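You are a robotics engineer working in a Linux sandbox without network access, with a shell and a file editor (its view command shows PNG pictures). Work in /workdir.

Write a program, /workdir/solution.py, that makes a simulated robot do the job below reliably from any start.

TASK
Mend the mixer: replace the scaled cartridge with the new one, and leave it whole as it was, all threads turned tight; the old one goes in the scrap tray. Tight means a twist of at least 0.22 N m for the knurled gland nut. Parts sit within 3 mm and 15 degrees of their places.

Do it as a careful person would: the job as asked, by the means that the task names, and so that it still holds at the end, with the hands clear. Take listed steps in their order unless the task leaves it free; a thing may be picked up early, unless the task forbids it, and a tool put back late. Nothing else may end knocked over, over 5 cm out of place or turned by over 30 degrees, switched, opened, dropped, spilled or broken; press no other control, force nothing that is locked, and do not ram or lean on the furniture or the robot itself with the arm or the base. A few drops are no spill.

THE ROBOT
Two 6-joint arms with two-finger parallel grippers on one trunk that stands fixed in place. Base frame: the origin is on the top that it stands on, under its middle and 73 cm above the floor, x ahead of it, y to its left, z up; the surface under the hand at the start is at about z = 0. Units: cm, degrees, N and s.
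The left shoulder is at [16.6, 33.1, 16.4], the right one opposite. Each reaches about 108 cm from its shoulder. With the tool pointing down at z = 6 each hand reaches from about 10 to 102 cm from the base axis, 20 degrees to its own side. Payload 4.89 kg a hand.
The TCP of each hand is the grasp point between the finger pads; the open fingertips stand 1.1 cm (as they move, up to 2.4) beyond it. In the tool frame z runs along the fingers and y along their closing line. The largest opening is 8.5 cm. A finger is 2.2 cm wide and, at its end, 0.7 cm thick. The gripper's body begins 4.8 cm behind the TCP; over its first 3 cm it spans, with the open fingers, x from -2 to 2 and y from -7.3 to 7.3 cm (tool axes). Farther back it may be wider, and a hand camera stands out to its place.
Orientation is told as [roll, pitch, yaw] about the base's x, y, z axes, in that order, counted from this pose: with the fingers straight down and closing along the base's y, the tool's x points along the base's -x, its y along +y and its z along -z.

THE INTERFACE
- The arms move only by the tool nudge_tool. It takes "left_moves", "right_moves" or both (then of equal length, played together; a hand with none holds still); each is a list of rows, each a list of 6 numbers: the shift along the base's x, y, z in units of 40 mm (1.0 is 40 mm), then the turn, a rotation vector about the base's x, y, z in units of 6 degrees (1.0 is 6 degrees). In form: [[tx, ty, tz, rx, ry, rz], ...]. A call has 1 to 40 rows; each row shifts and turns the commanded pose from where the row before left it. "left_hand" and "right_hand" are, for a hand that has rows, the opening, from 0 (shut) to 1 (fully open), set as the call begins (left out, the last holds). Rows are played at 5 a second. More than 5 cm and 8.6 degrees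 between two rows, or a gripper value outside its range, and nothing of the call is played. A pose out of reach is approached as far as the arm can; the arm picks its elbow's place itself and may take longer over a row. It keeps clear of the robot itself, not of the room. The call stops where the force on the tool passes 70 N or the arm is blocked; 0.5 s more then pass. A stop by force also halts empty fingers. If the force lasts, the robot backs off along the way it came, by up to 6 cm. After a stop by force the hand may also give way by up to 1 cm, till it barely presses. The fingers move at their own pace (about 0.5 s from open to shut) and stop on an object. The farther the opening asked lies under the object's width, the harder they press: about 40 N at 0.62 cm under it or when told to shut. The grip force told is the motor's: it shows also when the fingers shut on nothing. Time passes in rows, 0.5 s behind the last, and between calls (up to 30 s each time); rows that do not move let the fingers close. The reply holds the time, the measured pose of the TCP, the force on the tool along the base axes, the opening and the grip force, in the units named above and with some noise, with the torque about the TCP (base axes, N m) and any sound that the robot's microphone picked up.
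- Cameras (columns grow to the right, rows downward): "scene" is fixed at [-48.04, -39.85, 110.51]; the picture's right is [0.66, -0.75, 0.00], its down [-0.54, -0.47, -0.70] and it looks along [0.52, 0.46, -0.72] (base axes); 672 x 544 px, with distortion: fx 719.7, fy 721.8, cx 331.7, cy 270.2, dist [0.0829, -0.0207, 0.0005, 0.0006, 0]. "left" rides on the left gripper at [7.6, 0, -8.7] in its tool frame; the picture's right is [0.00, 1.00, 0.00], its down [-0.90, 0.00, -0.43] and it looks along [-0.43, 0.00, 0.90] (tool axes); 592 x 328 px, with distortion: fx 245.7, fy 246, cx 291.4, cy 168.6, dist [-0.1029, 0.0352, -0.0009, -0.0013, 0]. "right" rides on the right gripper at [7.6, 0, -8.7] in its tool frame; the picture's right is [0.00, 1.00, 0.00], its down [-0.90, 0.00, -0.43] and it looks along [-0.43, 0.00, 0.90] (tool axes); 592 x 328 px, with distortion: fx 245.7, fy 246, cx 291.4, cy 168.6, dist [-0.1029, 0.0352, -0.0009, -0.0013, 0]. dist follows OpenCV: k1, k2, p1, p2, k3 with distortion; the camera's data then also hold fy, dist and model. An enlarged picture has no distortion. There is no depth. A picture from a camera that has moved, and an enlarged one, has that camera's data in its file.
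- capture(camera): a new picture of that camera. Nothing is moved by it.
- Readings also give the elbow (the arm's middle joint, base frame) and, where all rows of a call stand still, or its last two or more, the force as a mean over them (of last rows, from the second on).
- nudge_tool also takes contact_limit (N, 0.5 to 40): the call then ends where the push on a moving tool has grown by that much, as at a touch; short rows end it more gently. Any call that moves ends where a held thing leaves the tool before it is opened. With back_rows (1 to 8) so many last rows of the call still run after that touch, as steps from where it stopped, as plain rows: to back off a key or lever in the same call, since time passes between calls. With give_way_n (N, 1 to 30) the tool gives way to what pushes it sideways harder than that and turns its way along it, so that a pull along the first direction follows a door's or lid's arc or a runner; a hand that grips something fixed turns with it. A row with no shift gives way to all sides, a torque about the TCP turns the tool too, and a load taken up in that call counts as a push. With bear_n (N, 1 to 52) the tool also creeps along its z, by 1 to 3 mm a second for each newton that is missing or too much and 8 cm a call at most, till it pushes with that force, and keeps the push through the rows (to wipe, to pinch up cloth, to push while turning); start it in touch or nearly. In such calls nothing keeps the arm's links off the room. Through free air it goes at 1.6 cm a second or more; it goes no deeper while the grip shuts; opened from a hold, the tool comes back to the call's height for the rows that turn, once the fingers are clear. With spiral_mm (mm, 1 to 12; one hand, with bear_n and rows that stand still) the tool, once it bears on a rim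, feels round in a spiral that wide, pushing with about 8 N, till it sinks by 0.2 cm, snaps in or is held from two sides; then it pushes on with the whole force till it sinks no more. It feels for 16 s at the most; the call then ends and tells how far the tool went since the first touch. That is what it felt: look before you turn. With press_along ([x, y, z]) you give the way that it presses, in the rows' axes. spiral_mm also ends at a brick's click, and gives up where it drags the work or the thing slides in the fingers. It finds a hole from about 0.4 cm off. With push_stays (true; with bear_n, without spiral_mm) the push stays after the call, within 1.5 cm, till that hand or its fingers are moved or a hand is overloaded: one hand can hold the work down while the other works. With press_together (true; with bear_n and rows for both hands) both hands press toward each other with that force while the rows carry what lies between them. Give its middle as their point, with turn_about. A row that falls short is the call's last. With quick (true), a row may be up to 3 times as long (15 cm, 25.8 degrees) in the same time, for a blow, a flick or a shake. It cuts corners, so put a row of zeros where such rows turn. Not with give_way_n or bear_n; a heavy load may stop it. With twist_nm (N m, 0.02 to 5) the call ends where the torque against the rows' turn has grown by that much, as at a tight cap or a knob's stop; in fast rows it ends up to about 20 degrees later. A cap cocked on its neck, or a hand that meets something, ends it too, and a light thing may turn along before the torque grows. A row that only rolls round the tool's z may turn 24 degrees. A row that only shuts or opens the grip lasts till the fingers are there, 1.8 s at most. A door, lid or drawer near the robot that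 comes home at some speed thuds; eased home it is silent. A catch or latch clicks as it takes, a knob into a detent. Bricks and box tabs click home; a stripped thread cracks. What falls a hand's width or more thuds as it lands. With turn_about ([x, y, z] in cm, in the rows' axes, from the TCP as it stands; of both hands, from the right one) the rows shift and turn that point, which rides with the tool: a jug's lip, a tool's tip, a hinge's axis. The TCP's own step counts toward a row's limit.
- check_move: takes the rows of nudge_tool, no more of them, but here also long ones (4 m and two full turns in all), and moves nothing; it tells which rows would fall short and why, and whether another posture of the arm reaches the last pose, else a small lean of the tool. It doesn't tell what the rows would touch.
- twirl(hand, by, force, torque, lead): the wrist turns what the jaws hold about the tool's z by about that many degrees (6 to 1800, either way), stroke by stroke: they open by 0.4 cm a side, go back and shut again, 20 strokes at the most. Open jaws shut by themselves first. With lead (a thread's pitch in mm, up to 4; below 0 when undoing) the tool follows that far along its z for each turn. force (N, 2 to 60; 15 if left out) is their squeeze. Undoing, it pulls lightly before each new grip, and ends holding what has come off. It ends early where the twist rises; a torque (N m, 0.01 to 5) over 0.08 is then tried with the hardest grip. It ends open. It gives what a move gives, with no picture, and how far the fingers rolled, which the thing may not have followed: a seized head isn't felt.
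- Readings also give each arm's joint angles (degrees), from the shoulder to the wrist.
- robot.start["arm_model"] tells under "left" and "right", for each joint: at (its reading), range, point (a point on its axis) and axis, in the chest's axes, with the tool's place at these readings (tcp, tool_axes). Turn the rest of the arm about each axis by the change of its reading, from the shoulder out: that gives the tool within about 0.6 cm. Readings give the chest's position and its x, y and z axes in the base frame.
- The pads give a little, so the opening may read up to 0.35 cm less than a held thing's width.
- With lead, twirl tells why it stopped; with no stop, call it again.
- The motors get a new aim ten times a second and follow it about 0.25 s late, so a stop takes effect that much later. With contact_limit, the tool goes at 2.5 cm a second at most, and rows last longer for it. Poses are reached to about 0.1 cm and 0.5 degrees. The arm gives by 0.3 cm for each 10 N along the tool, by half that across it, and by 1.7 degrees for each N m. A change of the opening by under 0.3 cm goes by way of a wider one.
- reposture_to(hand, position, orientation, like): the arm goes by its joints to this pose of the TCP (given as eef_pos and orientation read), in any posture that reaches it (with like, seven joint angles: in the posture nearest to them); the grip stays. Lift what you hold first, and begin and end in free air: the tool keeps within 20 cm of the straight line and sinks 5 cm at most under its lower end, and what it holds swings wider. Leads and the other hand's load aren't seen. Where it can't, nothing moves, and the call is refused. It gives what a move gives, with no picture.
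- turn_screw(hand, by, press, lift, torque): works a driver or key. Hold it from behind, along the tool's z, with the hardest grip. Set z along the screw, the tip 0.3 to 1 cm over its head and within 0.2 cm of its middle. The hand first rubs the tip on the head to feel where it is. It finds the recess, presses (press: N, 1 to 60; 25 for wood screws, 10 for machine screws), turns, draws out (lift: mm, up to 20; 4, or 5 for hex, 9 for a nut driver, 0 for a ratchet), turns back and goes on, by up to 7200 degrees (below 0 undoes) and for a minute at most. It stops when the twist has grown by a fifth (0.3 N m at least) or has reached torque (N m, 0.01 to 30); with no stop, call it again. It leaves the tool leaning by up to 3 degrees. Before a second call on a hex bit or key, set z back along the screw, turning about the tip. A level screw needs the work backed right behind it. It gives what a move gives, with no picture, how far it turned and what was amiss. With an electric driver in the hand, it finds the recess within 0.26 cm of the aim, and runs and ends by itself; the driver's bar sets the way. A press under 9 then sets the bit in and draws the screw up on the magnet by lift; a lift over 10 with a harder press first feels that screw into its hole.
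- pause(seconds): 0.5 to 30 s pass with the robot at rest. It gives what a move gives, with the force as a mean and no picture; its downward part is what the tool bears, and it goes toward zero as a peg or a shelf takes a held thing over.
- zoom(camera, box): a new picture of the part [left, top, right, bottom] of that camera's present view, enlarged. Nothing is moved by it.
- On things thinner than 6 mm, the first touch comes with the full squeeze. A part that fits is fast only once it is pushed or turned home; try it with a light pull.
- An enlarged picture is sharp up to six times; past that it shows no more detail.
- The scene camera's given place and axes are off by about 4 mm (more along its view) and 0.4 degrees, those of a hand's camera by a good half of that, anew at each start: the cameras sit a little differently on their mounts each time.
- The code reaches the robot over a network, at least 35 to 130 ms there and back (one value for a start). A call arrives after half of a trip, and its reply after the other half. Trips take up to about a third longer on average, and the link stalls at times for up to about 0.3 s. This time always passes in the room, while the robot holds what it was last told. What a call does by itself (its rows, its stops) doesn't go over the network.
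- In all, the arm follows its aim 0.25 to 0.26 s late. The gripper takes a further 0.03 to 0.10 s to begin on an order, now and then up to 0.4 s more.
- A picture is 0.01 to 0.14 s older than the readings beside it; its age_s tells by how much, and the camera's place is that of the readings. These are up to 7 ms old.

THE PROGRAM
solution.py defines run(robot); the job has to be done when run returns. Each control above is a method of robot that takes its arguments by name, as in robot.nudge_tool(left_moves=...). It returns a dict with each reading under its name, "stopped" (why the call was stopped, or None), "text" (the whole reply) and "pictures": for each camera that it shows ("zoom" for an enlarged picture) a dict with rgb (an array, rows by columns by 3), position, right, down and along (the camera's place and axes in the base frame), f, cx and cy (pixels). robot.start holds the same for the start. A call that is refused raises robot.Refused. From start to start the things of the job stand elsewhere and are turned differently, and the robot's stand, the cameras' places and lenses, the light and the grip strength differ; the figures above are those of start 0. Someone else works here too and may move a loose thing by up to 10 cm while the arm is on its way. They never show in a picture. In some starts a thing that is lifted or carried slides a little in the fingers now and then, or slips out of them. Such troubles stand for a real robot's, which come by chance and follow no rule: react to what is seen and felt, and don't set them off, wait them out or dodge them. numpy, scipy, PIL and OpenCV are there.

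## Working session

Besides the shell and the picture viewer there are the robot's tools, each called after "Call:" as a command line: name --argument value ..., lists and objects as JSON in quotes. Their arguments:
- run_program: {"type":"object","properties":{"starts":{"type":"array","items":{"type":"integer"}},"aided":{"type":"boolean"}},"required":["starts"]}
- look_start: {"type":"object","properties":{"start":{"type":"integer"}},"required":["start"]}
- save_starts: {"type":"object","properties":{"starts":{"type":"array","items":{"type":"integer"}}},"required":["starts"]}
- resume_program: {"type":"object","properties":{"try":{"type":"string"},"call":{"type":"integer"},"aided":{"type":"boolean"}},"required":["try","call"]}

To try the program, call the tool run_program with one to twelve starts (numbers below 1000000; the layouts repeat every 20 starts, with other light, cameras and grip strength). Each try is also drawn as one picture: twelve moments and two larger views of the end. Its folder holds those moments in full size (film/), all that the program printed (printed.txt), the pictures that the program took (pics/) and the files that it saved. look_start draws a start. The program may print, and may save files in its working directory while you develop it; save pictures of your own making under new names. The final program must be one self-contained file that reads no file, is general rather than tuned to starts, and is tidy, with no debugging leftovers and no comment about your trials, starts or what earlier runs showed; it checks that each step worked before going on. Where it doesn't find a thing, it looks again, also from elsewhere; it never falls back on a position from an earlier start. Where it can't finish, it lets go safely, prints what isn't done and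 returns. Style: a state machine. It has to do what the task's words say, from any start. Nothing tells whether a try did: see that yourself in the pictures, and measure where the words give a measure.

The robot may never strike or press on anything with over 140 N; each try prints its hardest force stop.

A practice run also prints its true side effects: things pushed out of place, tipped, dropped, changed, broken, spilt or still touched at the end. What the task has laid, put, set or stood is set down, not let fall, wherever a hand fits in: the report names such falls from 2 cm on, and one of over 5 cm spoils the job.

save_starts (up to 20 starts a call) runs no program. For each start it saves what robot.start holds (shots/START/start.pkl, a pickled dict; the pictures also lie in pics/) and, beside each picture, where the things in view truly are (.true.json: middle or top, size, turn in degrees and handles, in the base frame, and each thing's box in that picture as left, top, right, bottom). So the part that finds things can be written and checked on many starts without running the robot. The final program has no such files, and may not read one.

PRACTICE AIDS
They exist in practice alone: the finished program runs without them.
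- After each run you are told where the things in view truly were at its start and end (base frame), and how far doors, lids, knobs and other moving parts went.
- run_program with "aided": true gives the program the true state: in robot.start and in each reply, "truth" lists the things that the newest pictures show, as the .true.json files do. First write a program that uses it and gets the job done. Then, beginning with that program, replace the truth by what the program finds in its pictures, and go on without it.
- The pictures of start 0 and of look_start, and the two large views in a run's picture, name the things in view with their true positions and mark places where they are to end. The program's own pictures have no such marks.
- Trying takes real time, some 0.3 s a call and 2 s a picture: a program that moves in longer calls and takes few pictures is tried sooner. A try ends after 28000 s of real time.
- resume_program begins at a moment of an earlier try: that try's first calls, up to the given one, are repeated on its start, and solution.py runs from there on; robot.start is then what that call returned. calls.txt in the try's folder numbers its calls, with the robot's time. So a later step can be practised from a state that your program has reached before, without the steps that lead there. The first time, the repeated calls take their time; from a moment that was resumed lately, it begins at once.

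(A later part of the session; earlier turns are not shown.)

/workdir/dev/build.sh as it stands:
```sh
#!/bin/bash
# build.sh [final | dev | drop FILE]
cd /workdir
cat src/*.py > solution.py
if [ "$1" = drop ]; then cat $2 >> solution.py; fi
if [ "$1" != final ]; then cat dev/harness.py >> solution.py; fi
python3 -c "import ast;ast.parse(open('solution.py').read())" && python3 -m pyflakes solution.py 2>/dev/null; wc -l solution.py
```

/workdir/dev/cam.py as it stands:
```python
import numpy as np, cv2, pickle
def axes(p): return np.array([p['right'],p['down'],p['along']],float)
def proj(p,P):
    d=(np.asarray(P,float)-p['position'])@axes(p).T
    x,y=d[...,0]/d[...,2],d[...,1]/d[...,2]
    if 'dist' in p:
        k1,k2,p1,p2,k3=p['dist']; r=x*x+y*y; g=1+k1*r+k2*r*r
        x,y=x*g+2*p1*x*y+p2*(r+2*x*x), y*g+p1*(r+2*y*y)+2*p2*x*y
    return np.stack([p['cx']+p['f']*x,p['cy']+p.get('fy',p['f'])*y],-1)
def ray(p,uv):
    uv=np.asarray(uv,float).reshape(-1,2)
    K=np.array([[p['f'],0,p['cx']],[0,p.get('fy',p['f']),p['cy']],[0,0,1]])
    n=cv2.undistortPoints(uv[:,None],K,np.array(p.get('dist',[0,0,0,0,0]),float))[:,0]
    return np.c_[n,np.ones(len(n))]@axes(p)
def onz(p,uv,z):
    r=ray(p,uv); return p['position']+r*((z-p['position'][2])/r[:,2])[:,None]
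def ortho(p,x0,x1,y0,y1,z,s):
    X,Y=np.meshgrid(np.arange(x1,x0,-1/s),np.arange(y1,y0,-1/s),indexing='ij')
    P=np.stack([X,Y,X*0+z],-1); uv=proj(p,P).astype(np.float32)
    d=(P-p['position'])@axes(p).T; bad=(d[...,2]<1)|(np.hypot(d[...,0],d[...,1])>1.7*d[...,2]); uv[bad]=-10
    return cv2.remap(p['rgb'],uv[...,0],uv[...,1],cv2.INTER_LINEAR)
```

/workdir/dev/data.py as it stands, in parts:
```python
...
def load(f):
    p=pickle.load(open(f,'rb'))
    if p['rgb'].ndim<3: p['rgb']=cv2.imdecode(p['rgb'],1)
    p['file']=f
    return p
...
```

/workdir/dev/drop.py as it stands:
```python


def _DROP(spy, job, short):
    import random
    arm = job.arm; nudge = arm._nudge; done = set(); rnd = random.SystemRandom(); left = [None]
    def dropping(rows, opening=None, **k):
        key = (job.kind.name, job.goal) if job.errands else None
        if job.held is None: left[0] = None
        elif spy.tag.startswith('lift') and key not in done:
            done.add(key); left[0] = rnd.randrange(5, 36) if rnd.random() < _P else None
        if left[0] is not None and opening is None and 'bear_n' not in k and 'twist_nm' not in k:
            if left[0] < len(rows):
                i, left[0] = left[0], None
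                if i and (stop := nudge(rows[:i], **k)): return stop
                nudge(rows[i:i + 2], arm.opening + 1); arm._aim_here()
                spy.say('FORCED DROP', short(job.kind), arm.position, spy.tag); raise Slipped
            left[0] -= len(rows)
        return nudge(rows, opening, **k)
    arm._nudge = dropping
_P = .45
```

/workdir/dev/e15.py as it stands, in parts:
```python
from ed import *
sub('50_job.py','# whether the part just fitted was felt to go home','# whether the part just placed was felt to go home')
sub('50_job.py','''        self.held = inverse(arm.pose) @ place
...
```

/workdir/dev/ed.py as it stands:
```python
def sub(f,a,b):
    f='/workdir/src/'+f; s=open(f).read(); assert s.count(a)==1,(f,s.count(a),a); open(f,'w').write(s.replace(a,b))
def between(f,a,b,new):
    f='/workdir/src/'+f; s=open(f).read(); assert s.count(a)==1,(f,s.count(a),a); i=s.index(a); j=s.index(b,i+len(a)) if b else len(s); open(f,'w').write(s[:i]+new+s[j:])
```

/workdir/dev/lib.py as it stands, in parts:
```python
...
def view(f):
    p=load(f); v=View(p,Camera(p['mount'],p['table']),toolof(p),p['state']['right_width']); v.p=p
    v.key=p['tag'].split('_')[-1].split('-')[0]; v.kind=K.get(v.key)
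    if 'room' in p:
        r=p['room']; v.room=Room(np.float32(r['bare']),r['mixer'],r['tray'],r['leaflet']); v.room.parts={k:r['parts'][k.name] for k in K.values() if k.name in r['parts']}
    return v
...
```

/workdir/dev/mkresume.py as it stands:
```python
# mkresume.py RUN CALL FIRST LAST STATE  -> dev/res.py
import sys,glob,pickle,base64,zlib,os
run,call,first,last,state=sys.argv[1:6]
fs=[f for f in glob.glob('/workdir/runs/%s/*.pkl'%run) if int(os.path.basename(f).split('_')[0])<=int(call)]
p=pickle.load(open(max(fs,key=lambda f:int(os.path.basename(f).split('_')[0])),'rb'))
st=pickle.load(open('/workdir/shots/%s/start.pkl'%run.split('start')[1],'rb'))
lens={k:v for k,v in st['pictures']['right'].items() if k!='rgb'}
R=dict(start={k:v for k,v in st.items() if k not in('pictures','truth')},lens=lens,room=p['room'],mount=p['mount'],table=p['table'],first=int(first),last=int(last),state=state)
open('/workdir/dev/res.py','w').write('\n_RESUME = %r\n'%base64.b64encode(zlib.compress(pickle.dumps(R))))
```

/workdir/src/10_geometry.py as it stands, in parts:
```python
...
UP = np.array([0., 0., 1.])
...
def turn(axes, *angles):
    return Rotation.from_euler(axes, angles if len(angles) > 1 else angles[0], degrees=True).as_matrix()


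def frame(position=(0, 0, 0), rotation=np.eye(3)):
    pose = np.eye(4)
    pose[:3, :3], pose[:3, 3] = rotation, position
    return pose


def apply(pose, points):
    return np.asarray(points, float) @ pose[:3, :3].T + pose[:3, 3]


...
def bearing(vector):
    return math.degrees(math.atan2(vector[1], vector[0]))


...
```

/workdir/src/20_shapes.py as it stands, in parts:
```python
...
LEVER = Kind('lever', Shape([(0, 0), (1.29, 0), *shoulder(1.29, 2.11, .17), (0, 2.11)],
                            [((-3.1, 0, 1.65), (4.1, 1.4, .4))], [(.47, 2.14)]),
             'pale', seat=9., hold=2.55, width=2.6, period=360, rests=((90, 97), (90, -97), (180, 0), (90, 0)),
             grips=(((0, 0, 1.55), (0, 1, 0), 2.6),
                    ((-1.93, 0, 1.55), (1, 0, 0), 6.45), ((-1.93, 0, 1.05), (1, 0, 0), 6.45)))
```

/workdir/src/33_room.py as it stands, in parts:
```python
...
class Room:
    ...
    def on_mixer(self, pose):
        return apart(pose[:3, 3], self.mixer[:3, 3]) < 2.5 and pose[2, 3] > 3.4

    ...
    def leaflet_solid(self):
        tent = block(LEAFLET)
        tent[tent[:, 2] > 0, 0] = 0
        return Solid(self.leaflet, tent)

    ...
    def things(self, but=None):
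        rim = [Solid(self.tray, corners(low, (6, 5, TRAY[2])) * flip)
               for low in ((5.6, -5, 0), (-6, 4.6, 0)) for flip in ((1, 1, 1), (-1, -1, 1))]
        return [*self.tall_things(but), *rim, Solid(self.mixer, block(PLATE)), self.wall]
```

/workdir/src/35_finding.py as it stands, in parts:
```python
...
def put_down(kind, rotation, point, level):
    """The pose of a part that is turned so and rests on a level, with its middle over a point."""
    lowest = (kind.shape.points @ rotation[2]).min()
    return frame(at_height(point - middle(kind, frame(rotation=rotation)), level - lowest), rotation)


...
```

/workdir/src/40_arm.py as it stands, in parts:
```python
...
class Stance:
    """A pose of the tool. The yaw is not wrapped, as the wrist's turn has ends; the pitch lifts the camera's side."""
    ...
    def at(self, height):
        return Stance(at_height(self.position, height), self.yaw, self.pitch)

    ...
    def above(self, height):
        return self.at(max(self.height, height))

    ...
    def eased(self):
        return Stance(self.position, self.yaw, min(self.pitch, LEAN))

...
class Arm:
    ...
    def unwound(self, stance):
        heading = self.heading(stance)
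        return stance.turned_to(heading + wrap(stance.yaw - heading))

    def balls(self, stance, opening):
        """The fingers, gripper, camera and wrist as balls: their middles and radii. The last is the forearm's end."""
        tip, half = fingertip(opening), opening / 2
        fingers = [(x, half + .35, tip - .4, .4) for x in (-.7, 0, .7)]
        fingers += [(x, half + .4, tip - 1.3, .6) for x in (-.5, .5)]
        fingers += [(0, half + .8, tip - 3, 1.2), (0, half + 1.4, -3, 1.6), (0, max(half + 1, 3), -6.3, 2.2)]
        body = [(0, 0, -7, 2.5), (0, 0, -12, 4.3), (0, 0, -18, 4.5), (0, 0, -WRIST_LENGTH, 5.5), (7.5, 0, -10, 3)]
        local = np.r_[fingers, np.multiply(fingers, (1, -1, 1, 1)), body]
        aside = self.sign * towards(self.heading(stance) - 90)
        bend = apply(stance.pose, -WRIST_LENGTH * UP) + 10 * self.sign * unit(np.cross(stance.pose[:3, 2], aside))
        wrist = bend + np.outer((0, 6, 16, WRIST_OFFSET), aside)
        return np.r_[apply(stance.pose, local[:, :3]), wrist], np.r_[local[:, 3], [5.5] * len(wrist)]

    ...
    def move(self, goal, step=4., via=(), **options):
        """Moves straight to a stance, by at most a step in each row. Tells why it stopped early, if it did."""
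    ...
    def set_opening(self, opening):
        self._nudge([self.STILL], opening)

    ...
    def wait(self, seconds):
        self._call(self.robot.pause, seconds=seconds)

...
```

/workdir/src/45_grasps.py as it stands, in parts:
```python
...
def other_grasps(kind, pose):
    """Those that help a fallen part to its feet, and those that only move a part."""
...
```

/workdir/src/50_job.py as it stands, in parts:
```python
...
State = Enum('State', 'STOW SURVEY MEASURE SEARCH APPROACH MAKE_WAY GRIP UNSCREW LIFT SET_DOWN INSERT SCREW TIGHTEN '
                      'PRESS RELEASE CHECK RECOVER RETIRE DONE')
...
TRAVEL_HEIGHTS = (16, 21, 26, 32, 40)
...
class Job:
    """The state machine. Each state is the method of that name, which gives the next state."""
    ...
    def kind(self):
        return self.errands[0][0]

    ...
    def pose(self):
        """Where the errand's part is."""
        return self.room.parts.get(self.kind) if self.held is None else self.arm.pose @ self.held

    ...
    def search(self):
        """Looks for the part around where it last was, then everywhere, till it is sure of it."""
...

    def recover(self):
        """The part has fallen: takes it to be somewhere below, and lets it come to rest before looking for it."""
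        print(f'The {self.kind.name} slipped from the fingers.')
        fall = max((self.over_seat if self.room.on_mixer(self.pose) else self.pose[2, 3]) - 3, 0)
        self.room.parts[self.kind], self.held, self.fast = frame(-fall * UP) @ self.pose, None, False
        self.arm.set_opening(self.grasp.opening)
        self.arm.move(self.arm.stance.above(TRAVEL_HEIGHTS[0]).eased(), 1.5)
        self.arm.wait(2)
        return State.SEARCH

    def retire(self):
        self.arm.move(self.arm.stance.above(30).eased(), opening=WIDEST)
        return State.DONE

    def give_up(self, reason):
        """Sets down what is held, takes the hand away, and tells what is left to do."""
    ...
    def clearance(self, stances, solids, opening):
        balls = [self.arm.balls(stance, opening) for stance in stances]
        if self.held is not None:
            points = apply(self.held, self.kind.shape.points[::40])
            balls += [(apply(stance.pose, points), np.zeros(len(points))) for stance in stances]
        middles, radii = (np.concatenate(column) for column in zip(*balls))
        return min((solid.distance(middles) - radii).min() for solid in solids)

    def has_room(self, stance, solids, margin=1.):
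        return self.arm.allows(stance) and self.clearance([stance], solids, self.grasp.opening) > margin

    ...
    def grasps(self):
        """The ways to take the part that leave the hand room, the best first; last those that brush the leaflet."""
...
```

View /workdir/pics/a.png

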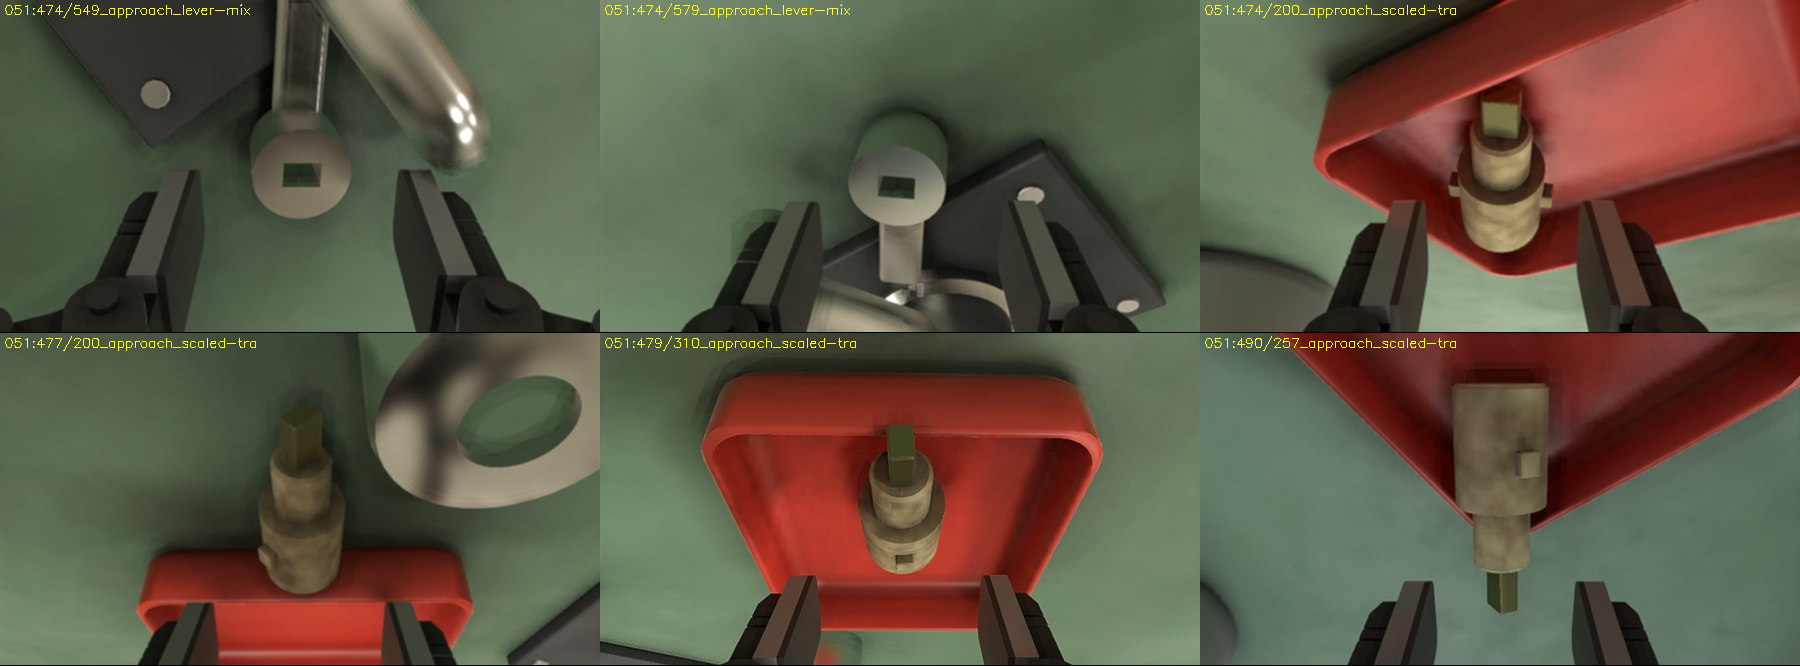

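```bash
cd /workdir; for r in 051_start482 048_start462 030_start239; do grep -m1 "hardest press" runs/$r/log.txt; done; ls runs/051_start482 | grep "^1[12]"; cat dev/geo2.py | head -50; python3 - <<'E'
import pickle,numpy as np
np.set_printoptions(precision=1,suppress=True)
st=pickle.load(open('/workdir/shots/446/start.pkl','rb'))
m=st['arm_model']['right']
for k,v in m.items(): print(k,v)
E
```

```text
117 nudge {moves: 18, contact_limit: 4} t=139.5 p=[36.9, 5.44, 2.63] o=[0.3, 58.8, -120.4] F=[0.1, 0.0, -0.5] T=-0.01 w=6.52 gf=29.2 the right forearm leant on something, up to 76 N | hardest press of base, trunk or arm so far: 75 N | stops so far: 1 | stopped in row 6 (right hand): the arm was blocked (forearm on something outside); the commanded pose is now the measured one
147 nudge {moves: 18, contact_limit: 4} t=145.7 p=[41.0, -0.66, 2.5] o=[0.4, 59.3, -120.3] F=[0.0, -1.4, -2.0] T=0.02 w=6.5 gf=27.1 the right forearm leant on something, up to 82 N | hardest press of base, trunk or arm so far: 81 N | stops so far: 1 | stopped in row 6 (right hand): the arm was blocked (forearm on something outside); the commanded pose is now the measured one
591 nudge {moves: 18, contact_limit: 4} t=819.8 p=[17.0, 12.29, 2.27] o=[0.8, 58.9, -90.5] F=[0.4, 0.0, -1.2] T=-0.02 w=6.54 gf=27.5 the right forearm leant on something, up to 76 N | hardest press of base, trunk or arm so far: 75 N | stops so far: 1 | stopped in row 8 (right hand): the arm was blocked (forearm on something outside); the commanded pose is now the measured one
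113_set_down_lever-tab.pkl
114_set_down_lever-tab.pkl
120_check_lever-tab.pkl
125_approach_dome-tab.pkl
127_approach_dome-tab.pkl
import sys; sys.path.insert(0,'dev')
from cam import *
from scipy.optimize import least_squares
from scipy.spatial.transform import Rotation as Rot
np.set_printoptions(precision=3,suppress=True,linewidth=200)
L=lambda n: pickle.load(open(f'runs/014_start1/{n}.pkl','rb'))
M=np.array([24,10,0.])
obs=[]
man={0:[(1442-1200,353-340),(1587-1200,380-340),(1540-1200,572-340),(1493-1200,555-340)],1:[(190,60),(408,60),(202,190),(395,190),(298,211)],2:[(210,37),(355,9),(258,227),(304,213)],3:[(181,107),(382,30),(418,160),(237,220),(302,219)],4:[(259,9),(176,120),(417,147),(296,218)]}
for i,pts in man.items():
    p=L(f'cz{i}'); g=p['rgb'].astype(float)
    for k,(u,v) in enumerate(pts):
        u*=592/600;v*=592/600
        dot=k==len(pts)-1
        ch=(g[...,0]-g[...,1]) if dot else g.sum(2)
        Y,X=np.mgrid[:328,:592]; rr=np.hypot(X-u,Y-v); R=17 if dot else 11
        a=np.median(ch[rr<4]); b=np.median(ch[(rr>R-1)&(rr<R+1)])
        m=(rr<R)&(ch>(a+b)/2); c=np.array([X[m].mean(),Y[m].mean()])
        P=onz(p,c,11.1 if dot else .8)[0]-M
        obs.append((p,c,dot,np.sign(P[:2])))
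s_,c_=np.sin(np.radians(25.5)),np.cos(np.radians(25.5))
A0=np.array([[0,1,0],[-c_,0,-s_],[-s_,0,c_]])
def cor(p,x):
    st=p['state']; R=Rot.from_euler('xyz',st['right_orientation'],degrees=True).as_matrix()@np.diag([-1,1,-1])
    q=dict(p); B=Rot.from_rotvec(x[3:6]).as_matrix()@A0
    q['position']=st['right_eef_pos']+R@(x[:3]+[7.55,0,-8.68]); q['right'],q['down'],q['along']=B@R.T; return q
for mode in ['free','fixz','nomount']:
  def res(x):
    r=[]
    for p,c,dot,s in obs:
        P=np.array([x[10],x[11],0])+M+([x[12],x[13],x[9]] if dot else [s[0]*x[6],s[1]*x[7],x[8]])
        r+=list(proj(cor(p,x),P)-c+x[14:16])
    return np.r_[r,(x[8]-.8)*(100 if mode=='fixz' else 1),x[:6]*(1000 if mode=='nomount' else 1),x[14:16]*(100 if mode!='nomount' else 0.1)]
  s=least_squares(res,np.r_[np.zeros(6),3.6,5,.8,11.1,0,0,0,0,0,0]); print(mode,s.x,np.degrees(s.x[3:6]),'\n',np.round(s.fun,1))
at [42.13, 9.37, 0.0, 74.41, 83.79, 90.0, 42.12]
range [[-170.0, 170.0], [-95.0, 112.0], [0.0, 0.0], [2.0, 164.0], [-66.0, 273.0], [-170.0, 170.0], [-175.0, 175.0]]
point [[6.0, -42.0, 0.0], [-3.26, -31.77, 0.0], [-3.26, -31.77, 0.0], [10.66, -36.84, 41.94], [39.56, -10.7, 46.18], [31.04, -1.28, 46.18], [38.46, 5.43, 36.18]]
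axis [[0.0, 0.0, 1.0], [-0.6708, 0.7417, 0.0], [0.0, 0.0, 0.0], [-0.6708, 0.7417, 0.0], [0.6708, -0.7417, 0.0], [-0.7417, -0.6708, -0.0001], [0.0001, 0.0001, -1.0]]
slides [False, False, False, False, False, False, False]
tcp [38.46, 5.43, 21.98]
tool_axes [[-1.0, 0.0, -0.0001], [0.0, 1.0, 0.0001], [0.0001, 0.0001, -1.0]]
```

```bash
cd /workdir/dev; cat > q3.py <<'E'
from lib import *
import pickle
st=pickle.load(open('/workdir/shots/446/start.pkl','rb')); m=st['arm_model']['right']; chest=np.array(st['chest position'])
def fk(q):
    T=np.eye(4); out=[]
    for a,p,ax,qq in zip(m['at'],m['point'],m['axis'],q):
        out.append(apply(T,p)+chest)
        T=T@frame(p)@frame(rotation=Rotation.from_rotvec(np.radians(qq-a)*np.array(ax)).as_matrix())@frame(-np.array(p))
    return np.array(out),apply(T,m['tcp'])+chest,T[:3,:3]@np.array(m['tool_axes']).T
def ik(s,q0):
    def res(q):
        _,p,R=fk(q); return np.r_[p-s.position,20*(R-s.pose[:3,:3]).ravel()]
    return least_squares(res,q0).x
class R: start=st; Refused=Exception
job=Job(R)
if __name__=='__main__':
  for f,s in (('051_start482/114_set_down_lever-tab',Stance(np.array([36.9,5.44,2.63]),-120.4,58.8)),('048_start462/144_set_down_lever-tab',Stance(np.array([41,-.66,2.5]),-120.3,59.3)),('030_start239/588*',Stance(np.array([17,12.29,2.27]),-90.5,58.9))):
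    g=glob.glob('/workdir/runs/%s.pkl'%f)
    if not g: print('no',f); continue
    v=view(g[0]); q=ik(s,v.p['state']['right_joint angles']); P,_,_=fk(q)
    print(f,q,'\n',P[3:]); print('balls',job.arm.balls(job.arm.unwound(s),8.5)[0][-4:])
    if hasattr(v,'room'): print('tray',v.room.tray[:3,3],'leaflet',v.room.leaflet[:3,3],bearing(v.room.leaflet[:3,0]),'wall',[round(float(job.clearance([job.arm.unwound(s)],[t],8.5)),1) for t in v.room.things()])
E
python3 q3.py; cd ..; python3 - <<'E'
import re,glob
rows=[]
for f in glob.glob('runs/0[3-5]*/log.txt'):
    for l in open(f):
        m=re.search(r'p=\[([^\]]*)\] o=\[([^\]]*)\]',l)
        if m and 'contact_limit' in l:
            p=eval(m[1]);o=eval(m[2])
            if o[1]>42 and p[2]<4.5 and 'limit: 5' not in l: rows.append((round(p[2]+24.2*__import__('math').cos(o[1]/57.3),1),p,o,'leant' in l,f[5:18]))
for r in sorted(rows)[:45]: print(r)
E
```

```text
051_start482/114_set_down_lever-tab [  33.5    45.91 1575.    138.1   240.02   67.9   165.75] 
 [[ 31.07 -24.58  45.97]
 [ 28.77 -26.09   6.87]
 [ 21.76 -15.5    6.87]
 [ 30.75  -5.04   9.98]]
balls [[ 21.78 -15.51   6.87]
 [ 25.11 -20.5    6.87]
 [ 30.65 -28.83   6.87]
 [ 29.15 -26.58   6.87]]
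tray [19.   4.5  0. ] leaflet [54.5 21.   0. ] 13.999999999999998 wall [7.4, 8.5, 10.1, 16.6, 22.2, 9.5, 9.5, 9.0, 8.6, 3.6, 4.6, 7.5, 3.9, 9.8, 4.4, 29.4]
048_start462/144_set_down_lever-tab [  20.35   46.44 4004.97  142.04  240.96   56.96  157.27] 
 [[ 34.63 -30.64  45.69]
 [ 29.21 -32.65   6.92]
 [ 24.79 -20.75   6.92]
 [ 34.84 -11.2    9.75]]
balls [[ 24.81 -20.76   6.92]
 [ 26.91 -26.38   6.92]
 [ 30.42 -35.74   6.92]
 [ 29.48 -33.21   6.92]]
tray [19.   4.5  0. ] leaflet [54.5 21.   0. ] 13.999999999999998 wall [5.0, 15.0, 16.6, 22.4, 28.8, 15.9, 15.9, 15.4, 15.0, 1.2, 7.3, 14.4, 7.3, 15.5, 10.2, 25.3]
030_start239/588* [  49.81   46.1  2783.72  139.99  237.99   56.85  156.79] 
 [[ 25.23 -18.17  45.87]
 [ 22.54 -21.34   6.9 ]
 [ 12.84 -13.15   6.9 ]
 [ 16.9    0.13   9.6 ]]
balls [[ 12.86 -13.15   6.89]
 [ 17.46 -17.01   6.89]
 [ 25.12 -23.43   6.89]
 [ 23.05 -21.7    6.89]]
tray [31.5 -8.5  0. ] leaflet [58. 14.  0.] 6.000000000000001 wall [24.3, 11.2, 6.1, 6.9, 12.4, 8.7, 12.2, 11.7, 11.3, 6.3, 4.8, 7.2, 10.2, 4.8, 6.2, 40.9]
(10.2, (29.71, -15.61, 2.51), (0.2, 71.5, -30.0), False, '048_start446/')
(13.8, (17.45, 22.69, 2.17), (-1.2, 61.2, 62.5), False, '030_start232/')
(13.8, (43.17, -37.31, 1.83), (0.0, 60.3, -29.7), False, '051_start473/')
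(13.9, (20.89, 17.97, 2.24), (-0.1, 61.2, 89.1), False, '051_start473/')
(13.9, (31.1, -17.3, 1.85), (-0.1, 60.1, -29.1), False, '036_start246/')
(13.9, (40.27, -29.47, 2.47), (-0.6, 61.7, -60.9), False, '051_start490/')
(13.9, (43.06, -37.34, 1.85), (-0.2, 60.2, -29.8), False, '051_start473/')
(14.0, (38.18, -9.05, 1.84), (0.0, 59.8, -0.5), False, '051_start482/')
(14.1, (17.58, 21.85, 2.44), (-0.7, 61.2, 59.1), False, '045_start412/')
(14.1, (31.0, -21.33, 1.87), (-0.6, 59.6, -30.2), False, '048_start464/')
(14.2, (13.52, 21.78, 2.19), (0.0, 60.2, 59.9), False, '051_start479/')
(14.2, (20.98, 13.82, 2.12), (0.5, 60.0, 90.6), False, '044_start411/')
(14.2, (21.8, 21.17, 1.84), (-0.1, 59.4, 59.1), False, '034_start229/')
(14.2, (30.89, 19.69, 2.17), (0.1, 60.3, 88.2), False, '036_start249/')
(14.2, (31.03, -17.27, 2.09), (0.2, 59.9, -29.9), False, '030_start226/')
(14.2, (39.76, -13.48, 2.11), (0.5, 60.0, -29.8), False, '045_start427/')
(14.3, (11.89, 21.26, 2.13), (-0.5, 59.7, 60.4), False, '036_start242/')
(14.3, (13.61, 19.82, 2.17), (-0.4, 60.0, 59.3), False, '044_start409/')
(14.3, (13.61, 21.73, 2.22), (-0.8, 60.0, 59.2), False, '045_start422/')
(14.3, (15.01, 20.71, 2.26), (0.4, 60.1, 59.7), False, '048_start464/')
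(14.3, (33.98, -15.51, 2.18), (-0.2, 59.9, -30.3), False, '045_start414/')
(14.3, (35.85, -19.51, 2.28), (1.1, 60.3, -29.2), False, '030_start220/')
(14.3, (35.96, -19.43, 2.15), (0.5, 60.0, -29.3), False, '045_start418/')
(14.3, (39.98, -13.55, 2.2), (-0.3, 60.1, -30.4), False, '044_start407/')
(14.3, (41.85, -9.35, 2.17), (-0.3, 59.9, -30.7), False, '044_start403/')
(14.3, (43.47, -35.98, 2.27), (-0.2, 60.1, -60.2), False, '045_start416/')
(14.4, (13.47, 21.64, 2.45), (0.4, 60.3, 60.9), False, '045_start419/')
(14.4, (21.85, 17.02, 1.86), (0.1, 58.7, 59.5), False, '046_start445/')
(14.4, (33.88, -21.5, 2.24), (0.1, 59.8, -30.3), False, '044_start404/')
(14.4, (35.73, -11.59, 2.42), (-0.6, 60.2, -30.3), False, '045_start400/')
(14.4, (36.05, -11.57, 2.32), (-0.2, 60.1, -29.8), False, '045_start420/')
(14.4, (43.89, -17.49, 2.15), (-0.3, 59.5, -31.3), False, '045_start419/')
(14.5, (13.61, 21.88, 2.4), (-0.5, 60.0, 59.4), False, '044_start402/')
(14.5, (19.13, -11.21, 2.24), (0.6, 59.7, 90.2), False, '044_start405/')
(14.5, (21.13, 13.85, 2.39), (-0.8, 60.1, 89.6), False, '044_start405/')
(14.5, (29.89, -15.62, 2.39), (-0.1, 59.9, -30.3), False, '044_start406/')
(14.5, (34.58, -23.13, 2.26), (0.2, 59.5, -31.6), False, '030_start221/')
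(14.5, (35.8, -19.47, 2.34), (0.0, 59.8, -29.8), False, '044_start410/')
(14.5, (35.9, -19.55, 2.25), (-0.4, 59.7, -30.0), False, '030_start220/')
(14.5, (36.55, -15.0, 2.25), (-0.2, 59.5, -31.8), False, '036_start246/')
(14.5, (36.66, -15.05, 2.25), (0.0, 59.5, -31.9), False, '030_start226/')
(14.5, (38.3, -8.95, 1.9), (0.5, 58.7, 1.6), False, '048_start462/')
(14.6, (19.6, 21.99, 2.13), (0.6, 58.9, 60.3), False, '046_start452/')
(14.6, (29.82, -15.37, 2.43), (-0.5, 59.9, -29.8), False, '048_start446/')
(14.6, (33.95, -21.51, 2.65), (0.0, 60.4, -29.9), False, '044_start404/')
```

```bash
cd /workdir; grep -A12 "^203 " runs/051_start477/log.txt | cut -c1-210; echo; grep -A12 "^312 " runs/051_start479/log.txt | cut -c1-210; echo; grep -h -B1 "^## RECOVER" runs/0[3-5]*/log.txt | grep -o "w=[0-9.]* gf=[0-9]*" | awk '{print $1}' | sort | uniq -c | head -20; ls runs/051_start477/film
```

```text
203 nudge {moves: 1, hand: 0.0} t=256.2 p=[26.38, -9.73, 3.12] o=[-0.3, -30.1, 6.4] F=[0.5, 0.0, -0.4] T=0.01 w=2.52 gf=32.9 
## LIFT scaled-tra 2 t 256.2
204 nudge {moves: 6} t=258.1 p=[26.4, -9.69, 5.18] o=[0.2, -30.4, 6.2] F=[-2.2, -0.4, 17.1] T=0.04 w=0.57 gf=31.3 
205 nudge {moves: 8} t=260.3 p=[26.37, -9.79, 16.03] o=[-0.3, -30.1, 6.4] F=[1.3, -0.5, 0.2] T=0.01 w=0.57 gf=31.1 
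## RECOVER scaled-tra 2 t 260.3
## The scaled cartridge slipped from the fingers.
206 nudge {moves: 1, hand: 0.56} t=261.4 p=[26.37, -9.79, 16.07] o=[-0.3, -30.1, 6.4] F=[-0.1, 0.1, -0.5] T=0.01 w=4.7 gf=0.2 heard: thud
207 nudge {moves: 1} t=262.2 p=[26.37, -9.79, 16.07] o=[-0.3, -30.1, 6.4] F=[-0.2, 0.2, -0.2] T=-0.03 w=4.7 gf=0.2 
208 pause {seconds: 2} t=264.8 p=[26.37, -9.79, 16.07] o=[-0.3, -30.1, 6.4] F=[0.0, -0.5, -0.6] T=-0.01 w=4.7 gf=0.0 
## SEARCH scaled-tra 2 t 264.8
210 nudge {moves: 8, hand: 1.0} t=267.2 p=[28.6, -9.54, 24.1] o=[0.1, -0.1, 46.2] F=[0.1, 0.5, 0.0] T=0.01 w=8.49 gf=0.0 
211 capture search_scaled-tra
212 zoom search_scaled-tra

312 nudge {moves: 10, contact_limit: 6} t=340.4 p=[32.93, -10.51, 3.48] o=[0.2, -30.2, 128.5] F=[0.1, 0.4, -0.2] T=-0.03 w=4.73 gf=0.0 
313 nudge {moves: 1, hand: 0.0} t=341.9 p=[32.94, -10.51, 3.49] o=[0.2, -30.2, 128.5] F=[0.1, -0.1, 0.5] T=0.03 w=2.49 gf=38.2 
## LIFT scaled-tra 2 t 341.9
314 nudge {moves: 6} t=343.7 p=[32.93, -10.53, 5.06] o=[0.1, -30.2, 128.5] F=[-1.9, 0.6, 5.6] T=0.04 w=2.15 gf=38.6 
315 nudge {moves: 8} t=345.8 p=[32.95, -10.6, 16.05] o=[0.1, -30.0, 128.5] F=[0.5, -0.6, -0.6] T=0.0 w=0.57 gf=36.9 
## RECOVER scaled-tra 2 t 345.8
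## The scaled cartridge slipped from the fingers.
316 nudge {moves: 1, hand: 0.56} t=347.0 p=[32.94, -10.6, 16.03] o=[0.0, -30.0, 128.5] F=[0.5, 0.4, 0.8] T=-0.01 w=4.78 gf=0.0 heard: thud
317 nudge {moves: 1} t=347.8 p=[32.94, -10.6, 16.03] o=[0.0, -30.0, 128.5] F=[0.0, 0.3, -0.1] T=0.01 w=4.78 gf=0.1 
318 pause {seconds: 2} t=350.4 p=[32.94, -10.6, 16.03] o=[0.0, -30.0, 128.5] F=[-0.2, 0.0, -0.3] T=0.01 w=4.78 gf=0.2 
## SEARCH scaled-tra 2 t 350.4
320 nudge {moves: 8, hand: 1.0} t=352.7 p=[31.67, -8.96, 23.97] o=[0.3, -0.1, 168.4] F=[-0.2, -0.4, 0.1] T=-0.02 w=8.51 gf=0.0 
321 capture search_scaled-tra

     13 w=0.0
      6 w=0.01
      1 w=0.03
      2 w=0.57
      1 w=1.57
      1 w=2.55
00_0s.png
01_43s.png
02_85s.png
03_109s.png
04_152s.png
05_213s.png
06_304s.png
07_430s.png
08_595s.png
09_699s.png
10_816s.png
11_919s.png
```

```bash
cd /workdir/dev; cat > e16.py <<'E'
from ed import *
sub('40_arm.py','np.r_[local[:, 3], [5.5] * len(wrist)]','np.r_[local[:, 3], 5.5, 5.5, 5.5, 7.5]')
sub('20_shapes.py','''grips=(((0, 0, 1.55), (0, 1, 0), 2.6),
''','''grips=(((0, 0, 1.55), (0, 1, 0), 2.6), ((0, 0, 0), None, 2.6),
''')
between('50_job.py','    def recover(self):','    def retire(self):','''    def recover(self):
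        """The part has slipped: lowers it if it still hangs by an end, and takes it to be somewhere below."""
        arm, room = self.arm, self.room
        print(f'The {self.kind.name} slipped from the fingers.')
        fall = max((self.over_seat if room.on_mixer(self.pose) else self.pose[2, 3]) - 3, 0)
        room.parts[self.kind], self.held, self.fast = frame(-fall * UP) @ self.pose, None, False
        low = arm.stance.eased().at(min(arm.stance.height, 3))
        if arm.opening > .2 and arm.squeeze > 8 and self.has_room(low, [room.leaflet_solid()]):
            arm.move(low, .3, contact_limit=4)
        arm.set_opening(self.grasp.opening)
        arm.move(arm.stance.above(TRAVEL_HEIGHTS[0]).eased(), 1.5)
        arm.wait(2)
        return State.SEARCH

''')
E
python3 e16.py
cat > q4.py <<'E'
from q3 import *
for tilt,roll in ((0,0),*LEVER.rests):
    pose=put_down(LEVER,turn('ZYZ',0,tilt,roll),np.array([30,-10,0.]),0)
    print(tilt,roll,[(round(g.cost,2),g.width,round(g.stance.yaw),round(float(g.stance.pitch)),round(float(g.stance.height),1)) for g in other_grasps(LEVER,pose) if g.cost<1])
v=view('/workdir/runs/051_start474/579_approach_lever-mix.pkl'); job.room=v.room; job.errands=job.errands[-1:]
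for g in job.grasps()[:8]: print(round(g.cost,2),g.stance,round(job.clearance([g.stance],job.room.things(but=LEVER),g.opening),2))
E
python3 q4.py
```

```text
0 0 []
90 97 [(0.02, 6.45, 180, -30, 2.2)]
90 -97 [(0.03, 6.45, 180, -30, 2.2)]
180 0 [(0.08, 2.6, 90, -30, 3.8), (0.09, 2.6, 270, -30, 3.8), (0.16, 6.45, 270, -30, 2.2), (0.17, 6.45, 450, -30, 2.2)]
90 0 [(0.0, 2.6, 180, -30, 2.7)]
1.08 Stance(position=array([21.27, 13.63,  3.58]), yaw=90.00000000000001, pitch=0) 0.61
1.09 Stance(position=array([21.27, 13.63,  3.58]), yaw=-89.99999999999999, pitch=0) 0.61
1.18 Stance(position=array([21.27, 13.94,  3.54]), yaw=89.99999999999999, pitch=15.0) 0.45
1.19 Stance(position=array([21.27, 13.94,  3.54]), yaw=-90.00000000000001, pitch=-15.0) 0.45
1.18 Stance(position=array([21.27, 13.33,  3.54]), yaw=89.99999999999999, pitch=-15.0) 0.39
1.19 Stance(position=array([21.27, 13.33,  3.54]), yaw=-90.00000000000001, pitch=15.0) 0.39
1.16 Stance(position=array([21.42, 13.9 ,  3.54]), yaw=60.00000000000001, pitch=15.0) 0.31
1.1 Stance(position=array([21.27, 13.63,  3.58]), yaw=120.00000000000001, pitch=0) 0.24
```

Call:
save_starts --starts '[474]'

```text
shots/474: start.pkl, pics/000_scene.true.json, pics/000_right.true.json, pics/000_left.true.json
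```

```bash
cd /workdir; sed -n 522,527p runs/051_start474/calls.txt; ls runs/051_start474 | grep "^52"; python3 dev/mkresume.py 051_start474 528 10 11 SEARCH; dev/build.sh drop dev/res.py
```

```text
522 669.0 s nudge_tool
523 671.6 s pause
524 671.7 s check_move
525 672.9 s nudge_tool
526 673.0 s capture
527 673.1 s zoom
526_search_lever-mix.pkl
527_search_lever-mix.pkl
528_search_lever-mix.pkl
529_search_lever-mix.pkl
1637 solution.py
```

Call:
resume_program --try "051_start474" --call 523 --aided true

```text
start 474: the program ran to its end; ended at 835 s after 155 calls; force stops 0; side effects: none; picture: runs/053_start474/film.png
truly, at the start (base frame, cm): new cartridge middle [30.2, -4.8, 3.2], turned -47.0 degrees; mixer lever middle [27.0, 10.0, 10.0], turned -90.0 degrees; chrome dome middle [29.0, 10.0, 6.9], turned -90.0 degrees; scrap tray top [17.5, -13.4, 0.4], turned 131.0 degrees; mixer leaflet middle [52.4, 9.9, 13.3], turned -78.0 degrees
truly, at the end (base frame, cm): mixer lever middle [27.0, 10.0, 10.0], turned -90.0 degrees; chrome dome middle [29.0, 10.0, 6.9], turned -90.0 degrees; scaled cartridge middle [17.3, -13.5, 3.6], turned 54.0 degrees; scrap tray top [17.5, -13.3, 0.4], turned 131.0 degrees; mixer leaflet middle [52.4, 9.9, 13.3], turned -78.0 degrees; scrap tray middle [17.5, -13.3, 1.3], turned 131.0 degrees
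[155] Done: the mixer is whole with its new cartridge, and the scaled one is in the tray.
[155] t 835.2 real 125 extra: sear:lever-mix#0 sear:lever-mix#29 ap gr li se re ch sear:lever-mix#83 ap gr li se re ch appr:lever-mix#129 grip:lever-mix#136 lift:lever-mix#139 rele:lever-mix#151 chec:lever-mix#153
```

```bash
cd /workdir; grep "hand: 0.0}\|limit: 4\|find_resting lever 0.[6-9]\|find_in_hand\|leant" runs/053_start474/log.txt | cut -c1-170; sed -e 's/if rnd.random() < _P else None/if rnd.random() < (1 if job.kind is LEVER else .3) else None/' dev/drop.py > dev/drop3.py; dev/build.sh drop dev/drop3.py
```

```text
##    find_resting lever 0.64 foot [21.31 13.63  2.29] tilt 169 yaw 142 | err [ 0.    0.02 -0.04] tilt 168 dyaw -180 (0.8s)
16 nudge {moves: 1, hand: 0.0} t=690.2 p=[21.23, 13.59, 3.71] o=[-0.2, -0.1, 89.8] F=[0.6, 0.7, 2.4] T=-0.01 w=2.61 gf=28.2 
##    find_in_hand lever 0.18 foot [21.32 13.06 14.8 ] tilt 167 yaw -141 | err [0.07 1.58 1.2 ] tilt 159 dyaw -107 (0.0s)
##    find_in_hand lever 0.17 foot [17.33 17.02 13.98] tilt 169 yaw 69 | err [ 0.87 -1.77  0.12] tilt 159 dyaw -107 (0.0s)
27 nudge {moves: 18, contact_limit: 4} t=705.7 p=[17.43, 17.04, 3.67] o=[-0.3, -0.1, -60.1] F=[-0.4, -0.4, 1.1] T=-0.02 w=2.5 gf=28.4 stopped in row 7 (right hand): CONTA
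##    find_resting lever 0.75 foot [17.52 16.93  2.14] tilt 180 yaw -0 | err [ 0.09  0.04 -0.03] tilt 180 dyaw 180 (0.8s)
##    find_resting lever 0.66 foot [17.47 16.83  2.2 ] tilt 177 yaw -1 | err [ 0.09 -0.08 -0.06] tilt 180 dyaw 179 (0.8s)
##    find_resting lever 0.60 foot [17.47 16.85  2.14] tilt 180 yaw 3 | err [ 0.05 -0.17 -0.03] tilt 180 dyaw -177 (0.8s)
46 nudge {moves: 1, hand: 0.0} t=728.9 p=[17.52, 16.26, 3.83] o=[0.4, -30.1, 89.7] F=[0.1, 0.4, 0.4] T=-0.02 w=2.48 gf=28.0 
##    find_in_hand lever 0.47 foot [17.44 16.93 14.22] tilt 179 yaw -1 | err [ 0.04  0.06 -0.09] tilt 180 dyaw 179 (0.0s)
##    find_in_hand lever 0.63 foot [ 33.94 -13.53  15.17] tilt 90 yaw -118 | err [-0.09 -0.02 -0.07] tilt 90 dyaw -74 (0.0s)
81 nudge {moves: 18, contact_limit: 4} t=747.6 p=[35.48, -14.32, 2.13] o=[-0.2, 60.4, -29.9] F=[0.1, 0.4, 0.1] T=-0.02 w=2.48 gf=28.1 stopped in row 6 (right hand): CONTA
##    find_resting lever 0.77 foot [ 34.21 -13.38   1.24] tilt 86 yaw -117 | err [-0.05  0.02  0.14] tilt 90 dyaw -86 (0.8s)
##    find_resting lever 0.64 foot [ 34.26 -13.41   1.31] tilt 89 yaw -117 | err [-0.01 -0.02 -0.08] tilt 90 dyaw -86 (0.8s)
##    find_resting lever 0.62 foot [ 34.24 -13.37   1.31] tilt 89 yaw -118 | err [-0.02  0.02 -0.08] tilt 90 dyaw -87 (0.8s)
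103 nudge {moves: 1, hand: 0.0} t=782.3 p=[33.24, -10.8, 2.11] o=[-0.1, -30.3, -27.8] F=[-0.4, -0.2, 2.6] T=0.01 w=6.5 gf=28.2 
##    find_in_hand lever 0.54 foot [ 34.19 -13.63  15.13] tilt 89 yaw -117 | err [-0.09  0.05 -0.08] tilt 90 dyaw -87 (0.0s)
##    find_in_hand lever 0.44 foot [14.97 16.93 13.84] tilt 0 yaw -21 | err [-0.03 -0.09  0.11] tilt 1 dyaw 2 (0.1s)
126 nudge {moves: 18, contact_limit: 4} t=798.9 p=[13.68, 18.58, 2.16] o=[0.5, 58.7, 60.5] F=[-0.9, 0.3, -0.2] T=0.02 w=6.5 gf=27.4 stopped in row 7 (right hand): CONTACT
##    find_resting lever 0.60 foot [15.02 16.92  0.  ] tilt 0 yaw -24 | err [ 0.05 -0.01 -0.03] tilt 0 dyaw -1 (0.9s)
139 nudge {moves: 1, hand: 0.0} t=815.7 p=[15.07, 16.92, 2.59] o=[-0.3, 0.2, -23.8] F=[1.6, -0.7, -0.2] T=0.01 w=2.55 gf=28.0 
##    find_in_hand lever 0.66 foot [14.92 16.71 13.53] tilt 0 yaw -23 | err [ 0.05 -0.02  0.  ] tilt 0 dyaw -0 (0.0s)
##    find_in_hand lever 0.62 foot [28.9   9.94 13.38] tilt 1 yaw 1 | err [-0.02 -0.07  0.06] tilt 1 dyaw 1 (0.0s)
##    find_in_hand lever 0.59 foot [28.96  9.98 12.06] tilt 0 yaw 0 | err [ 0.04 -0.02  0.04] tilt 0 dyaw 0 (0.0s)
##    find_in_hand lever 0.68 foot [28.96 10.01  9.03] tilt 0 yaw 0 | err [0.04 0.01 0.01] tilt 0 dyaw 0 (0.0s)
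1655 solution.py
```

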